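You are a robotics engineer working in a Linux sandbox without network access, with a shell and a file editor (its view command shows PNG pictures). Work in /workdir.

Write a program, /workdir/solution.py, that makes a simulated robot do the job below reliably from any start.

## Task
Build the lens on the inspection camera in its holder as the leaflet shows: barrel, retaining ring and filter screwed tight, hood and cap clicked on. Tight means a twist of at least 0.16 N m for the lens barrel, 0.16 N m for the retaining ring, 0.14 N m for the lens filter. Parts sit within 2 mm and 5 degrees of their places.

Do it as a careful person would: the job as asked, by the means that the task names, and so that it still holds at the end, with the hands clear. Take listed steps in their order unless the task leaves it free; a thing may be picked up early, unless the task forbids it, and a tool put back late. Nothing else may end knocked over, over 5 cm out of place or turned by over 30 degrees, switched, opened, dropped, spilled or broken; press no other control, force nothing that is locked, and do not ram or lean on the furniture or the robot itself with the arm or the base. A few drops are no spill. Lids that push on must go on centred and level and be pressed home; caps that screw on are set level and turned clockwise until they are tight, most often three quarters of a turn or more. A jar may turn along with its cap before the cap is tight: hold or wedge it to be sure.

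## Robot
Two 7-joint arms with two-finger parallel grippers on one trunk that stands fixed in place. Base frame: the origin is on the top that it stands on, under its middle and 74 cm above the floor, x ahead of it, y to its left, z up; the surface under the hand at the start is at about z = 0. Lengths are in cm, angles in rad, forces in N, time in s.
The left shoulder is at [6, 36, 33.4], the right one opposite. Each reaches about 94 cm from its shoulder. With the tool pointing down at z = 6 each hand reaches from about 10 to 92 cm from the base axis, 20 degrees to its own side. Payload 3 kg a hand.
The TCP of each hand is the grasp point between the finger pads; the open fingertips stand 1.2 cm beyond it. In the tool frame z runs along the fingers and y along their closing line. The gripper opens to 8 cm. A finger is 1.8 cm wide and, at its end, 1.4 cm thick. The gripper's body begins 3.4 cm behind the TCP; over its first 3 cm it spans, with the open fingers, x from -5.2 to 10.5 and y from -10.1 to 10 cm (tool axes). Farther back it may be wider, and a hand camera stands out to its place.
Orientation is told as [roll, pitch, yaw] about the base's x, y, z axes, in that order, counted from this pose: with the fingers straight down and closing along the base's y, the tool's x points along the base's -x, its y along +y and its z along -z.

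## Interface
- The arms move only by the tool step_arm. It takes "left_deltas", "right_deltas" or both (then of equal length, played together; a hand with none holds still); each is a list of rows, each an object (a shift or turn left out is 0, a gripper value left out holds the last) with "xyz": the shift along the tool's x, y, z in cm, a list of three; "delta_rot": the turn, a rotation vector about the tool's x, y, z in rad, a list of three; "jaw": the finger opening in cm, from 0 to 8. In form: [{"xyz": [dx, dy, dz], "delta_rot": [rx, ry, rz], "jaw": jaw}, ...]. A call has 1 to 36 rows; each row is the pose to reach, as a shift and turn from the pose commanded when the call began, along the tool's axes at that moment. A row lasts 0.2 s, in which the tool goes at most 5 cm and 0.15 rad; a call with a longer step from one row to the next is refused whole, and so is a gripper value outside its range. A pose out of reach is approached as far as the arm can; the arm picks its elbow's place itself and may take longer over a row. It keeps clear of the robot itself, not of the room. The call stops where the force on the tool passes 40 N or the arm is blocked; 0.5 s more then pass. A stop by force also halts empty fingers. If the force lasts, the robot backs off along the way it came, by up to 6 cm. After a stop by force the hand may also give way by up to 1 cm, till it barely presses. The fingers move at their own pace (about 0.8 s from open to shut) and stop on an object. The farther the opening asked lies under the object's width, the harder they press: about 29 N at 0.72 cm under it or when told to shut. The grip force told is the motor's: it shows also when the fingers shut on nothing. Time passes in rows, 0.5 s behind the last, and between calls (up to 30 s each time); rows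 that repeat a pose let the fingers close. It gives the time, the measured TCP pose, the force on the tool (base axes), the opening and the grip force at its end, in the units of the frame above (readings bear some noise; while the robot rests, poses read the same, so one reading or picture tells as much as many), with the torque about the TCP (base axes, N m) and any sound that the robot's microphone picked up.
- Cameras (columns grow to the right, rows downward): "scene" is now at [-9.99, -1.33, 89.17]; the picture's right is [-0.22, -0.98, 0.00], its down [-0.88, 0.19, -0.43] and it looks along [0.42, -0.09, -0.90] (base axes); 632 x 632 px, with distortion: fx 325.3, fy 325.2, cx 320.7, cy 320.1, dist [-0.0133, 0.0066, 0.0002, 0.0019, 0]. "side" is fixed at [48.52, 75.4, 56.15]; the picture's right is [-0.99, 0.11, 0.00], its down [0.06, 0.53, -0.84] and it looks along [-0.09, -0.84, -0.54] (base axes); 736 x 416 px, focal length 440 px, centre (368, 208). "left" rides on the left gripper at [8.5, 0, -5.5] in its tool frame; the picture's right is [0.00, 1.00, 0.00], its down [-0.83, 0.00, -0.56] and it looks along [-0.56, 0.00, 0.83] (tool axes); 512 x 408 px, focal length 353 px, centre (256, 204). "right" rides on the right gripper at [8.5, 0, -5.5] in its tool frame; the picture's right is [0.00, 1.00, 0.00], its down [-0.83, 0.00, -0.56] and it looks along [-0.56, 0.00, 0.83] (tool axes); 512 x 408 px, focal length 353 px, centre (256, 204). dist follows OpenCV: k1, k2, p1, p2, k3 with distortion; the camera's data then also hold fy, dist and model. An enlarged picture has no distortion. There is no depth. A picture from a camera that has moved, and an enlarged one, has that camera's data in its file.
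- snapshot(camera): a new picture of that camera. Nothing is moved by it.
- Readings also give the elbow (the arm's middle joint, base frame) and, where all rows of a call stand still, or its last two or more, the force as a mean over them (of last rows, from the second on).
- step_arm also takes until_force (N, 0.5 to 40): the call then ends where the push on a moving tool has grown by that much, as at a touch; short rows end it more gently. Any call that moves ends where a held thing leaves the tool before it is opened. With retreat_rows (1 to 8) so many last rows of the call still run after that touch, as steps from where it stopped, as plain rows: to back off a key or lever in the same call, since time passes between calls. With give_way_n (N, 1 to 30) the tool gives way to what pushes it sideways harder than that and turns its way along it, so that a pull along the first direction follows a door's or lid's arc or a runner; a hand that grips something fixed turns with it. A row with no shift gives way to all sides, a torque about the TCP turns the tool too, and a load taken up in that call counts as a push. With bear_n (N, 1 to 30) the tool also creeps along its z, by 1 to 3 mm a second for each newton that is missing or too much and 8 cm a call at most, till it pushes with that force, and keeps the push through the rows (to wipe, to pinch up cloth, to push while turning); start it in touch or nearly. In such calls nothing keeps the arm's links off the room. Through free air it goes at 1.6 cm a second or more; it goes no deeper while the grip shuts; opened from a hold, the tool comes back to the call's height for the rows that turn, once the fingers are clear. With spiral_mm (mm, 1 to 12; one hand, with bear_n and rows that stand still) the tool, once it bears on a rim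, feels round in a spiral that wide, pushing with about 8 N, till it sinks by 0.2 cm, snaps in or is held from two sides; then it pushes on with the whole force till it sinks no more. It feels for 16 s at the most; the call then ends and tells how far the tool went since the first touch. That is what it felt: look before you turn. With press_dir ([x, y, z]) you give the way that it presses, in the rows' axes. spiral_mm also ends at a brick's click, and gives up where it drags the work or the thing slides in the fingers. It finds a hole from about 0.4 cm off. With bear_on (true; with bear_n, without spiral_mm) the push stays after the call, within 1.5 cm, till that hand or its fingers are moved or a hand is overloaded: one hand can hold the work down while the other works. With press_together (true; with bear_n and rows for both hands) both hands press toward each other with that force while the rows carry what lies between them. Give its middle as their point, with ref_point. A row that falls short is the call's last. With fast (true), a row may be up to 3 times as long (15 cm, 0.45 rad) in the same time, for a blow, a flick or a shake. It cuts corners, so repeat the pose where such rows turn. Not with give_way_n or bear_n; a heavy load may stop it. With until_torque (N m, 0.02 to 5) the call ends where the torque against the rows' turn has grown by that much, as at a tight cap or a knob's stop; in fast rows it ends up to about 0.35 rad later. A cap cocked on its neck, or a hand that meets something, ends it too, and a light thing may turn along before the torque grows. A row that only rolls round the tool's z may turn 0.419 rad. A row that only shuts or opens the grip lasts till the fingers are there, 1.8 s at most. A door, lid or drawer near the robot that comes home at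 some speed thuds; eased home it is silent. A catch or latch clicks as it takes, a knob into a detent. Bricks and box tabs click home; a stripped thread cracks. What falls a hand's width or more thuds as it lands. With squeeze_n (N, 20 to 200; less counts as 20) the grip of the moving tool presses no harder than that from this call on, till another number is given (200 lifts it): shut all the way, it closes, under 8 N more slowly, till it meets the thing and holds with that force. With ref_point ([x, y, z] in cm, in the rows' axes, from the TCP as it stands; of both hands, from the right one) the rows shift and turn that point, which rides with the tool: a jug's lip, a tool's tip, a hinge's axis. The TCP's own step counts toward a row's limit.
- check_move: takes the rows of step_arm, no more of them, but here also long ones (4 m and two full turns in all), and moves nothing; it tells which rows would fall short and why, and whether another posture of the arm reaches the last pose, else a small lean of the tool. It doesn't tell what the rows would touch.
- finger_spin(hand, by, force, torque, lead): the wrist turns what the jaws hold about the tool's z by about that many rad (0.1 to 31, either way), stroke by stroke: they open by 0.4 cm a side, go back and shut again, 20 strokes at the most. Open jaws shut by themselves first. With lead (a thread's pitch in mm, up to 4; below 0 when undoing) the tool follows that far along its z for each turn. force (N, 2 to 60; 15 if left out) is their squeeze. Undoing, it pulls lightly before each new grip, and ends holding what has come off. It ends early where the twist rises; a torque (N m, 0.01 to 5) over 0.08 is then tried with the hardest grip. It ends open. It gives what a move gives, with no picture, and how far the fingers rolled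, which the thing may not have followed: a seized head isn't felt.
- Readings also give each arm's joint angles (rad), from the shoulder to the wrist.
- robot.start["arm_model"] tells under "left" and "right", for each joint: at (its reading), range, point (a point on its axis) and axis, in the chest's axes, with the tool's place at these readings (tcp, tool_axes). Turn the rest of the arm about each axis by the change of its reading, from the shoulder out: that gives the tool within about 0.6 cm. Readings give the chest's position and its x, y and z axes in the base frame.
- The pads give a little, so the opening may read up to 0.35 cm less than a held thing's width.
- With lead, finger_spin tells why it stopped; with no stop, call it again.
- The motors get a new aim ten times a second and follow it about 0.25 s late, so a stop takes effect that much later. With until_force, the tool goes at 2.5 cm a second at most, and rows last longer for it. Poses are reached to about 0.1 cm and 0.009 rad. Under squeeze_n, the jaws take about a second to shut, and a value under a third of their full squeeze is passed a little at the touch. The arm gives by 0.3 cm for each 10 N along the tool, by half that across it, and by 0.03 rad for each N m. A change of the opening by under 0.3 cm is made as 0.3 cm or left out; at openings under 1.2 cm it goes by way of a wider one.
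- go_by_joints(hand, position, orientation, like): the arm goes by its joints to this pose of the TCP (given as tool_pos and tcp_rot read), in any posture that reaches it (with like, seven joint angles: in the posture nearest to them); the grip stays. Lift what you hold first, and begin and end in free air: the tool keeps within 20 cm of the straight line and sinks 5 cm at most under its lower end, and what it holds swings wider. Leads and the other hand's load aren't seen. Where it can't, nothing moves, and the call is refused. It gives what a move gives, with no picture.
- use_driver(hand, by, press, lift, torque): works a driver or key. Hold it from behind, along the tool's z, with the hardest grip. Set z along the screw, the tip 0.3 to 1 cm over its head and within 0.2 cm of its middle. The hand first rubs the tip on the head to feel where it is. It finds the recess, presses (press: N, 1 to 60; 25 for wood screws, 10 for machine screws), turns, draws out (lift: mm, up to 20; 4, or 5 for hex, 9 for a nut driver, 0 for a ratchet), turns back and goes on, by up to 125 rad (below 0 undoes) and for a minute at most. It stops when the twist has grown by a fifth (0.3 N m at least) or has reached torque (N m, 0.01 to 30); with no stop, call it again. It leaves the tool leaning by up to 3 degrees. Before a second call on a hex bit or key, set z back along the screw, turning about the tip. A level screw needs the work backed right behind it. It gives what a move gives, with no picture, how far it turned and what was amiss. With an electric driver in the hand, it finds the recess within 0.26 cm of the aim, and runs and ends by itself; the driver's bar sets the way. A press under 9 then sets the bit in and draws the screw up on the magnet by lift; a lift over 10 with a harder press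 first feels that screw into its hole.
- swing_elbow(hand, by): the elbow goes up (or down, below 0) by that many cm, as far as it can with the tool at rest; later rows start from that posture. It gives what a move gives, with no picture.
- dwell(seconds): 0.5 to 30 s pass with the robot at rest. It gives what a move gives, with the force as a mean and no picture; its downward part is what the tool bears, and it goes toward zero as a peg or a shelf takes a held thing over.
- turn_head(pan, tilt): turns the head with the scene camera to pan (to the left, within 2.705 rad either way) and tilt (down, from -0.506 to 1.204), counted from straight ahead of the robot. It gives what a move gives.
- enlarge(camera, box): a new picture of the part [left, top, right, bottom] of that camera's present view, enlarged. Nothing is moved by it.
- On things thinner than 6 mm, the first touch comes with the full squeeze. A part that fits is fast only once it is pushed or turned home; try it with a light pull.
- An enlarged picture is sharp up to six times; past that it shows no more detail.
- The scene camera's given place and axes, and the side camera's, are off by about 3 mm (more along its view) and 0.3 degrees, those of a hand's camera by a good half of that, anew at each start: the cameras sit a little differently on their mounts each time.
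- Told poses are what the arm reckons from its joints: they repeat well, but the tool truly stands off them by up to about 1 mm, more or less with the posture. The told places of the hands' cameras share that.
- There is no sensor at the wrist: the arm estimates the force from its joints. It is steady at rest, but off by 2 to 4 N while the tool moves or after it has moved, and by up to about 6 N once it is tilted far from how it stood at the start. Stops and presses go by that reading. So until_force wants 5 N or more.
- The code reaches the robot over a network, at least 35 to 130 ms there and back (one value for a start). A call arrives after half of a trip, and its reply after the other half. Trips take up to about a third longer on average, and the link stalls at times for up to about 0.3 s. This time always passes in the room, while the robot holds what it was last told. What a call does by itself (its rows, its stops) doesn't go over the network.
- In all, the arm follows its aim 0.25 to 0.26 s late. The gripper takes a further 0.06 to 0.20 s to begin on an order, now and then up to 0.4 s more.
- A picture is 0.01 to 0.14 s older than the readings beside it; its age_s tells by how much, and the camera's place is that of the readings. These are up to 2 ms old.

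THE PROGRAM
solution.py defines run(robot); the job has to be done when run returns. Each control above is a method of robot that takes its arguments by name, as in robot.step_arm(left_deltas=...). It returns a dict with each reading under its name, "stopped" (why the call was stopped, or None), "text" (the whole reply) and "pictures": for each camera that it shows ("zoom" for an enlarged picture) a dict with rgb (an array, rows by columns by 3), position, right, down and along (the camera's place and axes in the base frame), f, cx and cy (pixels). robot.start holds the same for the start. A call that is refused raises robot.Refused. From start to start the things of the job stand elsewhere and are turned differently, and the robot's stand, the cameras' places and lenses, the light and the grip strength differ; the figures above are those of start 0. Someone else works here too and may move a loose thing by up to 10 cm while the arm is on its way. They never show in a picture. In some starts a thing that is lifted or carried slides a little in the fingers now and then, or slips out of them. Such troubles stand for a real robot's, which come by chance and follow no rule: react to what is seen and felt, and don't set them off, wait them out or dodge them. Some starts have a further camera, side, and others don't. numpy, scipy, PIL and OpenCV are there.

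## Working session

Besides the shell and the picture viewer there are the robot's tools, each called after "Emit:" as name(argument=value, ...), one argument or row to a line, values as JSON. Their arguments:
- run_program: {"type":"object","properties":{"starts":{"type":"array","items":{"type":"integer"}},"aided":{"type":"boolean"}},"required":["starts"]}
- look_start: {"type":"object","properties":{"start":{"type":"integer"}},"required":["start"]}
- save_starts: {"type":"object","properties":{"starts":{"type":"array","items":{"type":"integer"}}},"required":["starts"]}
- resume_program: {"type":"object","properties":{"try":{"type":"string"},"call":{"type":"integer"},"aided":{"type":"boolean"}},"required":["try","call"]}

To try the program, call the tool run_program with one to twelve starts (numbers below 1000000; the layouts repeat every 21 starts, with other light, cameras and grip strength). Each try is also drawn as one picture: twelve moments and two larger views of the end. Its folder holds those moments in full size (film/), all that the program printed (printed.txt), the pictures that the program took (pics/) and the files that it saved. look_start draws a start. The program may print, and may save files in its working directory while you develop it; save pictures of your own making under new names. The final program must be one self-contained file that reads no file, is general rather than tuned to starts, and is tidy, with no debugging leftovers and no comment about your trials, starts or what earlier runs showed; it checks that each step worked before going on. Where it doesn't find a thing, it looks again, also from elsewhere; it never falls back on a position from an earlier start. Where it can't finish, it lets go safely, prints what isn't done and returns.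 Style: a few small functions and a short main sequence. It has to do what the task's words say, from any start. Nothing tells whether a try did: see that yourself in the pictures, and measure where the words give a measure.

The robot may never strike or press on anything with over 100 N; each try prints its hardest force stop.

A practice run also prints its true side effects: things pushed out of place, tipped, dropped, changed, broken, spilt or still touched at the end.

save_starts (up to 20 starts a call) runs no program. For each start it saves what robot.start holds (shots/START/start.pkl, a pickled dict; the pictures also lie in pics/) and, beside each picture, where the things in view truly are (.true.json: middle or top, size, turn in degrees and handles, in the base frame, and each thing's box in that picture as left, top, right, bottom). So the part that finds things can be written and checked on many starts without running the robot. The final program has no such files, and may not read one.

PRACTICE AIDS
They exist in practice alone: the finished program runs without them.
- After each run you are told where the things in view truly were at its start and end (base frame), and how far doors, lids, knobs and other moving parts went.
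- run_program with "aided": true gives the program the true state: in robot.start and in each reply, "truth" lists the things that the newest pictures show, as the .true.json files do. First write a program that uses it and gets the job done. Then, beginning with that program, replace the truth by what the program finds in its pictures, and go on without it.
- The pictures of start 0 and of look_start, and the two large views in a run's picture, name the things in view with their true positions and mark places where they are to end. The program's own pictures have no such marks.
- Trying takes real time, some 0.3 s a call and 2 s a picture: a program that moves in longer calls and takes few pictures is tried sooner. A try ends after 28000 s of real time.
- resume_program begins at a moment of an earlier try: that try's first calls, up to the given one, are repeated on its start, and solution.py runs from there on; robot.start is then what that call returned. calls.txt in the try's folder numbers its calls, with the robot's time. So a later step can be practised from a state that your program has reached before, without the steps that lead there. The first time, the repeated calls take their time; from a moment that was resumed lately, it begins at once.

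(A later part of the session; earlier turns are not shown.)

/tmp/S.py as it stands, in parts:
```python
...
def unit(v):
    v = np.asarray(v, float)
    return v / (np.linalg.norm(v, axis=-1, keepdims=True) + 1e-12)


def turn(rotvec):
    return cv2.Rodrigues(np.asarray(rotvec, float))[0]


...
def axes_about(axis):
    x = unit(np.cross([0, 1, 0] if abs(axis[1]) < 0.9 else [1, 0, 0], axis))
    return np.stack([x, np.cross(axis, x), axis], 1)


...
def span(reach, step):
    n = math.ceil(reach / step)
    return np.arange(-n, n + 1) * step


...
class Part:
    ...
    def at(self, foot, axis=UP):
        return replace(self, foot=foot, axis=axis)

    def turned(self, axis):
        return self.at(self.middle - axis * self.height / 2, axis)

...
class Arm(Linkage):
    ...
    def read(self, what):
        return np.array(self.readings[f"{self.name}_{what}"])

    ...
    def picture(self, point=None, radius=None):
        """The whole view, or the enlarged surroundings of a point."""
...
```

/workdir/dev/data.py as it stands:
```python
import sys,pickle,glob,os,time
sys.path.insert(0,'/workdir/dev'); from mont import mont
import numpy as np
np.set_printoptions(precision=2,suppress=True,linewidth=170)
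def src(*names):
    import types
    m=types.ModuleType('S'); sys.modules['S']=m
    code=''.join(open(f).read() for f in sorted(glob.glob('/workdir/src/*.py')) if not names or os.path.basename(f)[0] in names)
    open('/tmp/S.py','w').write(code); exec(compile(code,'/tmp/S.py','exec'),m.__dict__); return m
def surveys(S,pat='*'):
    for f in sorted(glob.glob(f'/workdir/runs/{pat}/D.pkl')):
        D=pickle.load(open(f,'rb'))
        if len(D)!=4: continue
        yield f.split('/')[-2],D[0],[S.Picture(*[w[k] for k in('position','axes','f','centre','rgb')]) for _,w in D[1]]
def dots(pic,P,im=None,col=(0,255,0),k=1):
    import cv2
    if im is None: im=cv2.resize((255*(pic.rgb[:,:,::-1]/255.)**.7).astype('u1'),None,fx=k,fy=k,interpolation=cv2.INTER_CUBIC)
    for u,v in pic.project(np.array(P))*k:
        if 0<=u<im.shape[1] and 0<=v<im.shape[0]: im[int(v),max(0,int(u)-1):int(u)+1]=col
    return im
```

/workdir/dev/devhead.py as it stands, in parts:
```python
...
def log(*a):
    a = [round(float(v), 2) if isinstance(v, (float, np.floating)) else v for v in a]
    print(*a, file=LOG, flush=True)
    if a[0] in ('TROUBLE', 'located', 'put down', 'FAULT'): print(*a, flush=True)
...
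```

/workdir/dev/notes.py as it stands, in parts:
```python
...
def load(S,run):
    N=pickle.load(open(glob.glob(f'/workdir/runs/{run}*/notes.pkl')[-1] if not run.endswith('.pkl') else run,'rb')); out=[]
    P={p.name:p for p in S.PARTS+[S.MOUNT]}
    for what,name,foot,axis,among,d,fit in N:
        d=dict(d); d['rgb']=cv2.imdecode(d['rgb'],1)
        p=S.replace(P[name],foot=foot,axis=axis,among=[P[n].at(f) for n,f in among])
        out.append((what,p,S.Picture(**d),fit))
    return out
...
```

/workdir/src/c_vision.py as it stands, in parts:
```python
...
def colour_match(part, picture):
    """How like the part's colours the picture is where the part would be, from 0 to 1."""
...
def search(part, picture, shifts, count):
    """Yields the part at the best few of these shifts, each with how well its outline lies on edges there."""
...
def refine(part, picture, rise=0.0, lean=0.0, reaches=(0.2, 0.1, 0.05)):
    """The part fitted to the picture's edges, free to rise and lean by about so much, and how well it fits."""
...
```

View /workdir/runs/039_start22/film.png

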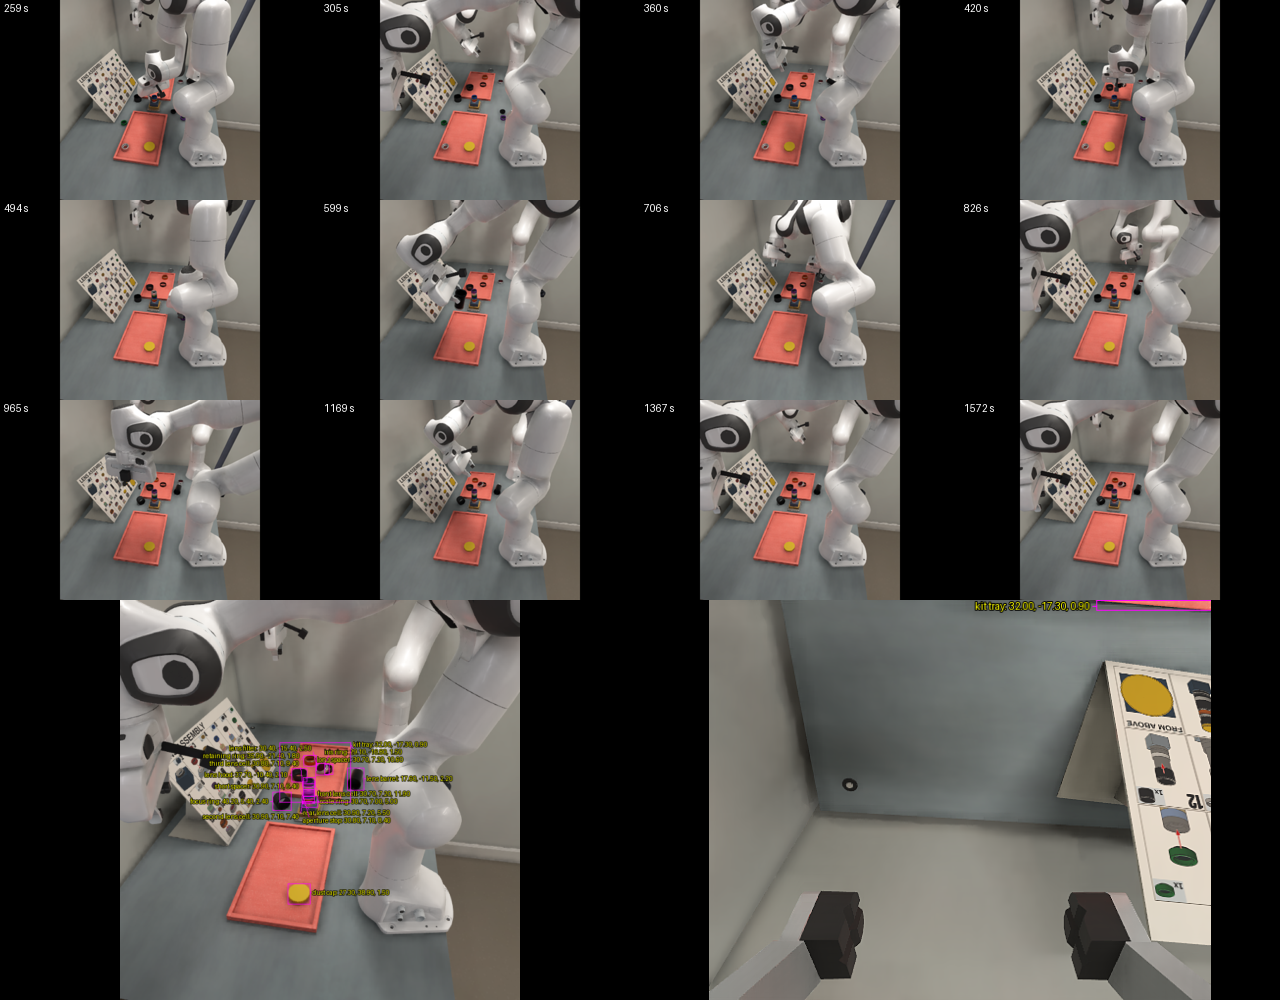

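```bash
cd /workdir && ls runs/039_start22 && cut -c1-250 runs/039_start22/log.txt | head -70; sed -n '525,535p;965,972p' runs/038_start22/calls.txt; echo; sed -n '525,535p;965,972p' runs/039_start22/calls.txt
```

```text
calls.txt
film
film.png
log.txt
notes.pkl
pics
printed.txt
solution.py
state_end.pkl
take lens filter left twist -0.87 z [ 0. -0. -1.] jaw 6.18 awkward 0.0 [ 16.5  -24.04   1.45]
  [0] inspect lens filter 0.63 [ 0.06 -0.04  0.  ] | true [16.5, -24.0] [0.0, 1.4] 0 seen [ 16.55 -24.08] -0.0
  [1] inspect lens filter 0.62 [-0.07  0.07  0.  ] | true [16.5, -24.0] [0.0, 1.4] 0 seen [ 16.48 -24.  ] -0.0
  down [-0.03 -0.    0.01]
  gap 4.6 21.3
  [2] held lens filter 0.7 [-0.05  0.01  0.01] [-0.68  0.05  0.01] | free 0.46 [-0.41 -0.02  0.33] [1.16 0.24 0.01] gap 4.6 | true [34.1, 3.4] [15.2, 16.6] 0 seen [34.16  3.35] 15.2
  [3] top retaining ring 0.0 [0. 0. 0.] | true [35.9, -21.4] [0.8, 2.8] 0 seen [30.83  7.17] 11.7
TROUBLE 994 the retaining ring is not to be seen on the lens
  [4] held lens filter 0.7 [ 0.02 -0.02  0.02] [-0.02  0.03  0.  ] | free 0.6 [-0.03 -0.02  0.13] [-1.27  0.01  0.04] gap 4.6 | true [34.1, 3.4] [15.2, 16.6] 0 seen [34.14  3.35] 15.18
  refused [33.98 24.01  4.26] [ 0.15  0.4   0.39  2.49  2.6  -0.29 -2.52]
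  [5] held lens filter 0.71 [-0.02  0.02 -0.03] [ 0.39 -0.1  -0.01] | free 0.63 [-0.03  0.02  0.03] [-1.02 -0.18  0.03] gap 4.6 | true [34.0, 24.0] [2.8, 4.2] 1 seen [34.06 23.97] 2.75
put down 0.0 [ 0.01 -0.   -1.  ] [33.96 24.    2.23] axis [-0.  0.  1.] fall 0
   ! 1007 step_arm stopped in row 8 (left hand): touch
  set [ 0.07 -0.04  0.  ]
take lens filter left twist -0.12 z [ 0.  0. -1.] jaw 6.18 awkward 0.0 [34.   24.    2.25]
  [6] inspect lens filter 0.67 [ 0.04 -0.04  0.  ] | true [34.0, 24.0] [0.8, 2.2] 0 seen [34.04 23.96] 0.8
  [7] inspect lens filter 0.63 [-0.01  0.01  0.  ] | true [34.0, 24.0] [0.8, 2.2] 0 seen [34.03 23.97] 0.8
  down [-0.02 -0.05 -0.08]
  gap 4.62 25.4
  refused [45.02 12.77 11.02] [ 0.3   0.21  0.39  2.54  1.6   0.02 -1.77]
  [8] held lens filter 0.69 [-0.03 -0.02  0.01] [-0.87  0.24  0.01] | free 0.67 [-0.04 -0.01  0.07] [-1.88 -0.1   0.03] gap 4.62 | true [31.8, 2.2] [15.1, 16.6] 1 seen [31.83  2.19] 15.14
  [9] top retaining ring 0.0 [0. 0. 0.] | true [35.9, -21.4] [0.8, 2.8] 0 seen [30.83  7.17] 11.7
TROUBLE 1032 the retaining ring is not to be seen on the lens
  [10] held lens filter 0.67 [0.01 0.01 0.05] [-1.07 -0.53  0.03] | free 0.67 [-0.02  0.01  0.08] [-0.97 -0.43  0.02] gap 4.62 | true [31.8, 2.2] [15.1, 16.6] 1 seen [31.83  2.19] 15.1
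  [11] held lens filter 0.69 [-0.01  0.03 -0.04] [ 1.22  0.53 -0.03] | free 0.63 [-0.    0.01  0.01] [-0.14  1.11  0.01] gap 4.62 | true [30.0, -16.0] [2.7, 4.3] 2 seen [ 30.04 -16.02] 2.78
put down 0.0 [ 0.01 -0.01 -1.  ] [ 29.94 -15.97   2.24] axis [-0.  0.  1.] fall 0
   ! 1041 step_arm stopped in row 3 (left hand): touch
  set [ 0.05 -0.12  1.39]
take lens filter left twist 2.71 z [ 0.  0. -1.] jaw 6.18 awkward 0.0 [ 30.   -16.     2.25]
  [12] inspect lens filter 0.09 [0.63 0.97 0.  ] | true [30.7, -15.3] [0.5, 4.4] 26 seen [ 30.63 -15.03] 0.8
TROUBLE 1052 the lens filter is not where it was
located 44 [] [('lens filter', array([ 30.63, -15.36,   1.97]), array([0.23, 0.2 , 0.95]), np.float64(0.48))]
take lens filter right twist 2.97 z [-0.23 -0.2  -0.95] jaw 6.18 awkward 0.0 [ 30.8  -15.21   2.69]
  [13] inspect lens filter 0.43 [-0.07 -0.1   0.05] | true [30.7, -15.3] [0.5, 4.4] 26 seen [ 30.58 -15.42] 1.36
  [14] inspect lens filter 0.48 [-0.02  0.    0.12] | true [30.7, -15.3] [0.5, 4.4] 26 seen [ 30.58 -15.41] 1.48
  down [-0.02  0.06 -0.03]
  gap 4.62 25.6
  [15] held lens filter 0.31 [-0.31  0.09 -0.01] [2.19 1.45 0.26] | free 0.3 [-0.8   0.01  0.3 ] [20.94 -0.98  6.08] gap 4.6 | true [28.5, 11.4] [15.0, 16.7] 3 seen [28.13 11.86] 14.75
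  [16] top retaining ring 0.0 [0. 0. 0.] | true [35.9, -21.4] [0.8, 2.8] 0 seen [30.82  7.28] 11.7
TROUBLE 1172 the retaining ring is not to be seen on the lens
  [17] held lens filter 0.28 [ 0.02 -0.01 -0.  ] [ 0.71 -0.56  0.08] | free 0.33 [ 0.36 -0.04 -0.19] [-0.86 -2.11 -0.12] gap 4.6 | true [28.5, 11.4] [15.0, 16.7] 3 seen [28.16 11.84] 14.76
  [18] held lens filter 0.46 [ 0.1   0.02 -0.04] [1.42 1.34 0.26] | free 0.62 [ 0.43 -0.05 -0.26] [-1.98 -0.89 -0.25] gap 4.6 | true [29.7, -16.4] [3.3, 4.7] 1 seen [ 29.89 -16.03] 2.87
put down -0.0 [-0.08 -0.07 -0.99] [ 30.11 -15.94   2.19] axis [0. 0. 1.] fall 0.22
   ! 1182 step_arm stopped in row 3 (right hand): touch
  set [0.05 0.05 1.07]
take lens filter left twist 1.14 z [ 0.  0. -1.] jaw 6.18 awkward 0.0 [ 30.   -16.     2.25]
  [19] inspect lens filter 0.11 [1.  0.4 0. ] | true [30.4, -15.5] [0.7, 4.4] 28 seen [ 31.  -15.6] 0.8
TROUBLE 1194 the lens filter is not where it was
located 39 [] [('lens filter', array([ 30.35, -15.54,   1.98]), array([ 0.21,  0.02, -0.98]), np.float64(0.49))]
take lens filter right twist -1.93 z [-0.27  0.28 -0.92] jaw 6.18 awkward 2 [ 30.12 -15.56   3.01]
  [20] inspect lens filter 0.03 [ 1.   -0.97  0.04] | true [30.4, -15.5] [0.7, 4.4] 28 seen [ 31.35 -16.5 ] 2.71
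TROUBLE 1290 the lens filter is not where it was
located 37 [] [('lens filter', array([ 30.38, -15.47,   2.52]), array([0.34, 0.33, 0.88]), np.float64(0.58))]
take lens filter left twist -1.0 z [-0.34 -0.33 -0.88] jaw 6.18 awkward 0.0 [ 30.64 -15.22   3.18]
  [21] inspect lens filter 0.75 [ 0.08 -0.05 -0.03] | true [30.4, -15.5] [0.7, 4.4] 28 seen [ 30.45 -15.53] 1.88
  [22] inspect lens filter 0.75 [0.01 0.02 0.01] | true [30.4, -15.5] [0.7, 4.4] 28 seen [ 30.46 -15.51] 1.88
  down [ 0.05 -0.03  0.04]
  gap 4.6 25.5
  [23] held lens filter 0.61 [-0.08 -0.   -0.  ] [-0.87 -0.02  0.03] | free 0.53 [-0.63  0.01  0.39] [4.   0.33 0.04] gap 4.6 | true [34.6, 10.5] [15.4, 16.9] 1 seen [34.68 10.5 ] 15.35
  [24] top retaining ring 0.0 [0. 0. 0.] | true [35.9, -21.4] [0.8, 2.8] 0 seen [30.83  7.17] 11.7
TROUBLE 1400 the retaining ring is not to be seen on the lens
  [25] held lens filter 0.61 [ 0.01 -0.01 -0.  ] [ 0.01  0.01 -0.  ] | free 0.63 [-0.04  0.02  0.03] [ 0.22 -0.84 -0.  ] gap 4.6 | true [34.6, 10.5] [15.4, 16.9] 1 seen [34.69 10.5 ] 15.35
  [26] held lens filter 0.71 [-0.03  0.   -0.04] [ 1.63 -0.02 -0.04] | free 0.73 [-0.01  0.   -0.06] [ 1.51  0.01 -0.04] gap 4.6 | true [33.9, 24.1] [2.7, 4.3] 2 seen [34.02 24.02] 2.81
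put down -0.0 [ 0.01 -0.01 -1.  ] [33.93 24.04  2.23] axis [-0.  0.  1.] fall 0
   ! 1412 step_arm stopped in row 8 (left hand): touch
  set [ 0.07  0.01 -0.04]
take lens filter right twist 0.09 z [ 0.  0. -1.] jaw 6.18 awkward 0.0 [34.   24.    2.25]
  [27] inspect lens filter 0.68 [-0.02  0.16  0.  ] | true [34.0, 24.1] [0.8, 2.2] 0 seen [33.98 24.16] 0.8
  [28] inspect lens filter 0.6 [-0.01  0.05  0.  ] | true [34.0, 24.1] [0.8, 2.2] 0 seen [33.97 24.2 ] 0.8
  down [-0.07  0.01  0.03]
525 543.5 s step_arm
526 545.0 s step_arm
527 545.1 s enlarge
528 571.5 s check_move
529 571.6 s check_move
530 571.7 s check_move
531 573.0 s go_by_joints
532 573.1 s check_move
533 575.2 s go_by_joints
534 576.9 s go_by_joints
535 577.0 s snapshot
965 1153.0 s enlarge
966 1154.0 s step_arm
967 1212.3 s finger_spin
968 1213.6 s step_arm
969 1279.0 s finger_spin
970 1280.2 s step_arm
971 1280.6 s check_move
972 1283.5 s go_by_joints

525 541.0 s step_arm
526 542.5 s step_arm
527 542.6 s enlarge
528 569.0 s check_move
529 569.2 s check_move
530 569.3 s check_move
531 571.1 s go_by_joints
532 571.2 s check_move
533 573.1 s go_by_joints
534 574.8 s go_by_joints
535 575.0 s snapshot
965 994.2 s enlarge
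966 995.3 s step_arm
967 1054.2 s finger_spin
968 1055.5 s step_arm
969 1060.6 s finger_spin
970 1061.6 s step_arm
971 1062.8 s step_arm
972 1063.3 s check_move
```

```bash
cd /workdir && cat dev/refit.py dev/notes.py | head -70; COLS=3 python3 dev/notes.py 039_start22 13 14 15 17 20 21
```

```text
# re-run fits on stored notes with current models
from notes import *
S=src(); from numpy import r_
for run,idx in (('030',[0,6,7,13,14,18,19,23,24,28,29,33]),('031',[11,12,20,21,27,28,34,35,43,44]),('036',[3,4,12,13]),('028',[0,1,2,3]),('026',[4,9,14,19,24]),('023',[16,21])):
    N=load(S,run); P={p.name:p for p in S.PARTS+[S.replace(S.MOUNT,patch=None)]}; order=[p.name for p in S.PARTS]
    for i in idx:
        what,p,pic,f0=N[i]; xy=np.array([30.81,-12.76])
        k=order.index(p.name)
        if what=='top' and p.name=='front lens cell': k=7; among=[q for q in S.PARTS[:{6:8,13:9,18:10,23:11,11:8,20:9,27:10,34:11}[i]] if q is not S.PARTS[7]]
        else: among=S.PARTS[:k]
        q=S.replace(S.PARTS[k],foot=r_[xy,S.PARTS[k].seat],axis=S.UP,patch=None,among=[a.at(r_[xy,a.seat]) for a in among])
        t=time.time()
        if what=='top': s,f=S.recognise([q],pic,S.grid(S.span(.4,.05),S.span(.4,.05),[0]),q,lean=.004)
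        else: s,f=S.recognise([q],pic,S.grid(S.span(.1,.1),S.span(.1,.1),np.arange(-.1,1.5,.1)),q,rise=.1,lean=.03)
        s2,f2=S.recognise([q],pic,S.grid(S.span(.1,.05),S.span(.1,.05),[0]),rise=.05,lean=.01)
        print(run,i,what,q.name,round(f0,2),'->',round(f,2),s.top-q.top,np.degrees(s.axis[:2]).round(1),'| at seat',round(f2,2),s2.middle-q.middle,round(time.time()-t,1))
# usage: notes.py run idx... -> out/n.png
from data import *
import cv2
def load(S,run):
    N=pickle.load(open(glob.glob(f'/workdir/runs/{run}*/notes.pkl')[-1] if not run.endswith('.pkl') else run,'rb')); out=[]
    P={p.name:p for p in S.PARTS+[S.MOUNT]}
    for what,name,foot,axis,among,d,fit in N:
        d=dict(d); d['rgb']=cv2.imdecode(d['rgb'],1)
        p=S.replace(P[name],foot=foot,axis=axis,among=[P[n].at(f) for n,f in among])
        out.append((what,p,S.Picture(**d),fit))
    return out
def draw(S,p,pic,k=1,n=60):
    return dots(pic,S.outline(p,pic.position,n)[0],k=k)
if __name__=='__main__':
    S=src(); N=load(S,sys.argv[1]); sc=float(os.environ.get('SC',1)); cols=int(os.environ.get('COLS',3))
    I=[int(i) for i in sys.argv[2:]] or range(len(N))
    mont([draw(S,N[i][1],N[i][2]) if not os.environ.get('RAW') else dots(N[i][2],[N[i][1].top]) for i in I],cols,'/workdir/out/n.png',sc,[f'{i} {N[i][0]} {N[i][1].name} {N[i][3]:.2f}' for i in I])
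```

View /workdir/out/n.png

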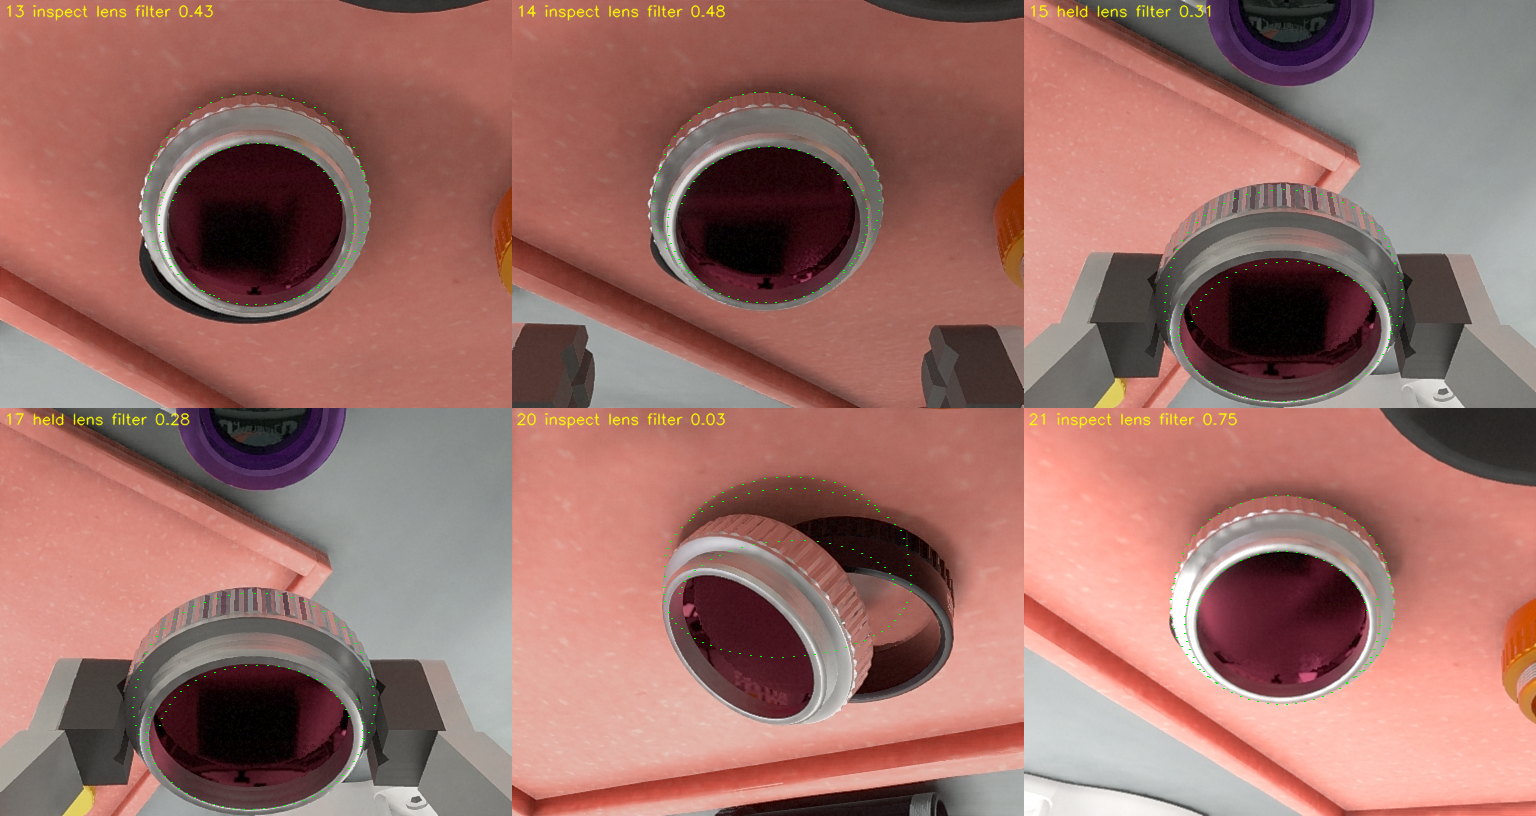

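```bash
cd /workdir && cat >> src/c_vision.py <<'EOF'


def polish(part, score, picture):
    """A fit with all freedom, begun anew from the poses around it as long as that makes it better."""
    for _ in range(5):
        sight, across = unit(part.middle - picture.position), axes_about(part.axis).T[:2]
        guesses = [part, *(part.at(part.foot + way * 0.5 * sight, part.axis) for way in (1, -1))]
        guesses += [part.turned(turn(way * 0.14 * about) @ part.axis) for about in across for way in (1, -1)]
        seen, fit = max((refine(guess, picture, 0.15, 0.06) for guess in guesses), key=lambda fitted: fitted[1])
        fit *= colour_match(seen, picture)
        if fit < score + 0.02:
            break
        part, score = seen, fit
    return part, score
EOF
cat > dev/t21.py <<'EOF'
from notes import *
import re
S=src()
for run in sys.argv[1:]:
    N=load(S,run); f=glob.glob(f'/workdir/runs/{run}*')[0]
    txt=open(f+'/log.txt' if os.path.exists(f+'/log.txt') else f+'/printed.txt').read()
    for i,(what,p,pic,f0) in enumerate(N):
        m=re.search(rf'\[{i}\] .*true \[(.*?)\] \[(.*?)\] (\d+)',txt)
        if not m or not (what=='held' or run=='039' and i in(13,14,21)): continue
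        xy=np.array(eval(m[1])); z=np.mean(eval(m[2])); t=time.time()
        s,f1=S.polish(p,f0,pic)
        print(run,i,what,p.name,round(f0,2),(p.middle-[*xy,z]).round(2),round(np.degrees(np.arccos(p.axis[2]))),'->',round(f1,2),(s.middle-[*xy,z]).round(2),round(np.degrees(np.arccos(s.axis[2]))),'true tilt',m[3],round(time.time()-t,1))
EOF
python3 dev/t21.py 039 038
```

```text
039 2 held lens filter 0.7 [ 0.06 -0.05  0.  ] 1 -> 0.7 [ 0.06 -0.05  0.  ] 1 true tilt 0 0.1
039 4 held lens filter 0.7 [ 0.04 -0.05 -0.02] 1 -> 0.7 [ 0.04 -0.05 -0.02] 1 true tilt 0 0.1
039 5 held lens filter 0.71 [ 0.06 -0.03 -0.05] 0 -> 0.71 [ 0.06 -0.03 -0.05] 0 true tilt 1 0.1
039 8 held lens filter 0.69 [ 0.03 -0.01 -0.01] 1 -> 0.73 [0.03 0.01 0.  ] 1 true tilt 1 0.1
039 10 held lens filter 0.67 [ 0.03 -0.01 -0.05] 2 -> 0.67 [ 0.03 -0.01 -0.05] 2 true tilt 1 0.1
039 11 held lens filter 0.69 [ 0.04 -0.02 -0.02] 1 -> 0.73 [0.03 0.01 0.  ] 1 true tilt 2 0.1
039 13 inspect lens filter 0.43 [-0.12 -0.12 -0.44] 21 -> 0.71 [0.07 0.13 0.04] 26 true tilt 26 0.2
039 14 inspect lens filter 0.48 [-0.12 -0.11 -0.33] 23 -> 0.71 [ 0.04  0.11 -0.02] 25 true tilt 26 0.2
039 15 held lens filter 0.31 [-0.37  0.46 -0.4 ] 3 -> 0.31 [-0.37  0.46 -0.4 ] 3 true tilt 3 0.1
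039 17 held lens filter 0.28 [-0.34  0.44 -0.4 ] 3 -> 0.59 [-0.05  0.12 -0.02] 2 true tilt 3 0.2
039 18 held lens filter 0.46 [ 0.19  0.37 -0.43] 2 -> 0.68 [ 0.02  0.08 -0.05] 1 true tilt 1 0.2
039 21 inspect lens filter 0.75 [ 0.05 -0.03 -0.05] 27 -> 0.75 [ 0.05 -0.03 -0.05] 27 true tilt 28 0.1
039 23 held lens filter 0.61 [ 0.08  0.   -0.1 ] 1 -> 0.63 [ 0.06 -0.01 -0.09] 1 true tilt 1 0.1
039 25 held lens filter 0.61 [ 0.09 -0.   -0.1 ] 1 -> 0.63 [ 0.07 -0.02 -0.09] 1 true tilt 1 0.1
039 26 held lens filter 0.71 [ 0.12 -0.08  0.01] 2 -> 0.75 [ 0.09 -0.07  0.03] 2 true tilt 2 0.1
039 29 held lens filter 0.73 [ 0.04  0.08 -0.05] 1 -> 0.73 [ 0.04  0.08 -0.05] 1 true tilt 0 0.1
038 4 held aperture stop 0.65 [-0.03 -0.03  0.03] 0 -> 0.7 [-0.03 -0.04  0.02] 0 true tilt 0 0.1
038 9 held third lens cell 0.76 [ 0.01 -0.07 -0.01] 0 -> 0.83 [ 0.03 -0.09 -0.04] 1 true tilt 0 0.1
038 14 held long spacer 0.61 [ 0.03 -0.07  0.02] 1 -> 0.64 [ 0.01 -0.04  0.05] 1 true tilt 0 0.1
038 19 held front lens cell 0.77 [-0.01 -0.04  0.04] 0 -> 0.77 [-0.01 -0.04  0.04] 0 true tilt 0 0.1
038 24 held lens barrel 0.09 [-0.05 -0.42  0.98] 86 -> 0.09 [-0.05 -0.42  0.98] 86 true tilt 112 0.1
038 27 held lens barrel 0.22 [-0.06  0.11  0.05] 93 -> 0.22 [-0.06  0.11  0.05] 93 true tilt 92 0.1
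038 28 held lens barrel 0.29 [ 0.18  0.14 -0.17] 92 -> 0.29 [ 0.18  0.14 -0.17] 92 true tilt 90 0.1
038 31 held lens barrel 0.46 [-0.05  0.05 -0.09] 91 -> 0.46 [-0.05  0.05 -0.09] 91 true tilt 92 0.1
038 32 held lens barrel 0.42 [0.1  0.18 0.  ] 0 -> 0.42 [0.1  0.18 0.  ] 0 true tilt 1 0.1
038 35 held lens barrel 0.62 [ 0.01  0.1  -0.06] 0 -> 0.62 [ 0.01  0.1  -0.06] 0 true tilt 0 0.1
038 40 held iris ring 0.56 [ 0.04 -0.07 -0.02] 2 -> 0.56 [ 0.04 -0.07 -0.02] 2 true tilt 0 0.1
038 45 held scale ring 0.66 [0.05 0.02 0.04] 1 -> 0.66 [0.05 0.02 0.04] 1 true tilt 0 0.1
038 50 held focus ring 0.68 [0.05 0.11 0.04] 1 -> 0.68 [0.05 0.11 0.04] 1 true tilt 0 0.1
038 57 held retaining ring 0.52 [0.03 0.07 0.11] 1 -> 0.52 [0.03 0.07 0.11] 1 true tilt 0 0.1
038 62 held lens filter 0.23 [0.04 0.01 0.56] 0 -> 0.31 [ 0.15 -0.08  0.52] 8 true tilt 0 0.1
```

```bash
cd /workdir && python3 - <<'EOF'
def sub(f, a, b):
    s=open(f).read(); assert s.count(a)==1, (f, a, s.count(a)); open(f,'w').write(s.replace(a,b))
sub('src/c_vision.py','''        guesses = [part, *(part.at(part.foot + way * 0.5 * sight, part.axis) for way in (1, -1))]
''','''        guesses = [part.at(part.foot + farther * sight, part.axis) for farther in span(0.9, 0.3)]
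''')
EOF
python3 dev/t21.py 039 038 | cut -c1-140 | grep -E " (13|14|15|17|18|24|27|28|31|32|57|62) "
```

```text
039 13 inspect lens filter 0.43 [-0.12 -0.12 -0.44] 21 -> 0.51 [ 0.01  0.04 -0.24] 20 true tilt 26 0.2
039 14 inspect lens filter 0.48 [-0.12 -0.11 -0.33] 23 -> 0.73 [ 0.05  0.1  -0.02] 25 true tilt 26 0.2
039 15 held lens filter 0.31 [-0.37  0.46 -0.4 ] 3 -> 0.31 [-0.37  0.46 -0.4 ] 3 true tilt 3 0.1
039 17 held lens filter 0.28 [-0.34  0.44 -0.4 ] 3 -> 0.39 [-0.09  0.16 -0.13] 1 true tilt 3 0.2
039 18 held lens filter 0.46 [ 0.19  0.37 -0.43] 2 -> 0.68 [ 0.02  0.08 -0.05] 1 true tilt 1 0.3
039 21 inspect lens filter 0.75 [ 0.05 -0.03 -0.05] 27 -> 0.75 [ 0.05 -0.03 -0.05] 27 true tilt 28 0.1
038 14 held long spacer 0.61 [ 0.03 -0.07  0.02] 1 -> 0.64 [ 0.   -0.03  0.05] 1 true tilt 0 0.2
038 24 held lens barrel 0.09 [-0.05 -0.42  0.98] 86 -> 0.09 [-0.05 -0.42  0.98] 86 true tilt 112 0.1
038 27 held lens barrel 0.22 [-0.06  0.11  0.05] 93 -> 0.29 [-0.04 -0.03 -0.17] 94 true tilt 92 0.3
038 28 held lens barrel 0.29 [ 0.18  0.14 -0.17] 92 -> 0.29 [ 0.18  0.14 -0.17] 92 true tilt 90 0.1
038 31 held lens barrel 0.46 [-0.05  0.05 -0.09] 91 -> 0.46 [-0.05  0.05 -0.09] 91 true tilt 92 0.1
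038 32 held lens barrel 0.42 [0.1  0.18 0.  ] 0 -> 0.42 [0.1  0.18 0.  ] 0 true tilt 1 0.1
038 57 held retaining ring 0.52 [0.03 0.07 0.11] 1 -> 0.52 [0.03 0.07 0.11] 1 true tilt 0 0.1
038 62 held lens filter 0.23 [0.04 0.01 0.56] 0 -> 0.31 [ 0.15 -0.08  0.52] 8 true tilt 0 0.2
```

```bash
cd /workdir && python3 - <<'EOF'
s=open('src/c_vision.py').read()
s=s[:s.index('def polish')]+'''def polish(part, score, picture):
    """Improves a free fit by beginning it anew from poses scattered around the best one so far."""
    scatter = axes_about(unit(part.middle - picture.position)) * [0.12, 0.12, 0.4]
    for shift, lean in np.random.default_rng(0).normal(size=(150, 2, 3)):
        guess = part.at(part.foot + scatter @ shift, part.axis).turned(turn(0.06 * lean) @ part.axis)
        seen, fit = refine(guess, picture, rise=0.15, lean=0.06)
        if fit > score:
            part, score = max((part, score), (seen, fit * colour_match(seen, picture)), key=lambda fitted: fitted[1])
    return part, score
'''
open('src/c_vision.py','w').write(s)
EOF
python3 dev/t21.py 039 038 | cut -c1-140
```

```text
039 2 held lens filter 0.7 [ 0.06 -0.05  0.  ] 1 -> 0.7 [ 0.06 -0.05 -0.  ] 1 true tilt 0 1.1
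039 4 held lens filter 0.7 [ 0.04 -0.05 -0.02] 1 -> 0.71 [ 0.05 -0.06 -0.03] 1 true tilt 0 1.1
039 5 held lens filter 0.71 [ 0.06 -0.03 -0.05] 0 -> 0.73 [ 0.05 -0.03 -0.04] 0 true tilt 1 1.1
039 8 held lens filter 0.69 [ 0.03 -0.01 -0.01] 1 -> 0.73 [0.03 0.01 0.  ] 1 true tilt 1 1.1
039 10 held lens filter 0.67 [ 0.03 -0.01 -0.05] 2 -> 0.73 [0.01 0.01 0.  ] 1 true tilt 1 1.1
039 11 held lens filter 0.69 [ 0.04 -0.02 -0.02] 1 -> 0.73 [0.03 0.01 0.  ] 1 true tilt 2 1.1
039 13 inspect lens filter 0.43 [-0.12 -0.12 -0.44] 21 -> 0.71 [0.07 0.13 0.04] 26 true tilt 26 1.1
039 14 inspect lens filter 0.48 [-0.12 -0.11 -0.33] 23 -> 0.73 [ 0.03  0.07 -0.06] 25 true tilt 26 1.1
039 15 held lens filter 0.31 [-0.37  0.46 -0.4 ] 3 -> 0.45 [-0.44  0.64 -0.29] 5 true tilt 3 1.1
039 17 held lens filter 0.28 [-0.34  0.44 -0.4 ] 3 -> 0.58 [-0.05  0.12 -0.02] 2 true tilt 3 1.1
039 18 held lens filter 0.46 [ 0.19  0.37 -0.43] 2 -> 0.68 [ 0.02  0.08 -0.05] 1 true tilt 1 1.1
039 21 inspect lens filter 0.75 [ 0.05 -0.03 -0.05] 27 -> 0.76 [ 0.05 -0.03 -0.05] 27 true tilt 28 1.1
039 23 held lens filter 0.61 [ 0.08  0.   -0.1 ] 1 -> 0.71 [ 0.08  0.   -0.06] 0 true tilt 1 1.1
039 25 held lens filter 0.61 [ 0.09 -0.   -0.1 ] 1 -> 0.71 [ 0.08 -0.   -0.06] 0 true tilt 1 1.0
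039 26 held lens filter 0.71 [ 0.12 -0.08  0.01] 2 -> 0.75 [ 0.09 -0.07  0.03] 2 true tilt 2 1.0
039 29 held lens filter 0.73 [ 0.04  0.08 -0.05] 1 -> 0.73 [ 0.05  0.09 -0.06] 1 true tilt 0 1.0
038 4 held aperture stop 0.65 [-0.03 -0.03  0.03] 0 -> 0.71 [-0.03 -0.04  0.02] 1 true tilt 0 1.1
038 9 held third lens cell 0.76 [ 0.01 -0.07 -0.01] 0 -> 0.84 [ 0.02 -0.09 -0.04] 1 true tilt 0 1.0
038 14 held long spacer 0.61 [ 0.03 -0.07  0.02] 1 -> 0.64 [ 0.01 -0.04  0.05] 1 true tilt 0 1.2
038 19 held front lens cell 0.77 [-0.01 -0.04  0.04] 0 -> 0.8 [-0.03 -0.02  0.06] 1 true tilt 0 1.0
038 24 held lens barrel 0.09 [-0.05 -0.42  0.98] 86 -> 0.19 [ 0.35 -1.78 -0.44] 77 true tilt 112 1.9
038 27 held lens barrel 0.22 [-0.06  0.11  0.05] 93 -> 0.29 [-0.03 -0.03 -0.17] 94 true tilt 92 1.9
038 28 held lens barrel 0.29 [ 0.18  0.14 -0.17] 92 -> 0.29 [ 0.18  0.14 -0.17] 92 true tilt 90 1.8
038 31 held lens barrel 0.46 [-0.05  0.05 -0.09] 91 -> 0.47 [-0.05  0.05 -0.1 ] 91 true tilt 92 1.8
038 32 held lens barrel 0.42 [0.1  0.18 0.  ] 0 -> 0.43 [ 0.09  0.19 -0.  ] 0 true tilt 1 1.8
038 35 held lens barrel 0.62 [ 0.01  0.1  -0.06] 0 -> 0.62 [ 0.01  0.1  -0.06] 0 true tilt 0 1.9
038 40 held iris ring 0.56 [ 0.04 -0.07 -0.02] 2 -> 0.57 [ 0.04 -0.07 -0.02] 2 true tilt 0 1.1
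038 45 held scale ring 0.66 [0.05 0.02 0.04] 1 -> 0.67 [0.05 0.03 0.03] 1 true tilt 0 1.0
038 50 held focus ring 0.68 [0.05 0.11 0.04] 1 -> 0.69 [0.05 0.11 0.04] 1 true tilt 0 1.2
038 57 held retaining ring 0.52 [0.03 0.07 0.11] 1 -> 0.55 [0.04 0.06 0.13] 1 true tilt 0 1.6
038 62 held lens filter 0.23 [0.04 0.01 0.56] 0 -> 0.71 [ 0.08 -0.02 -0.01] 1 true tilt 0 1.0
```

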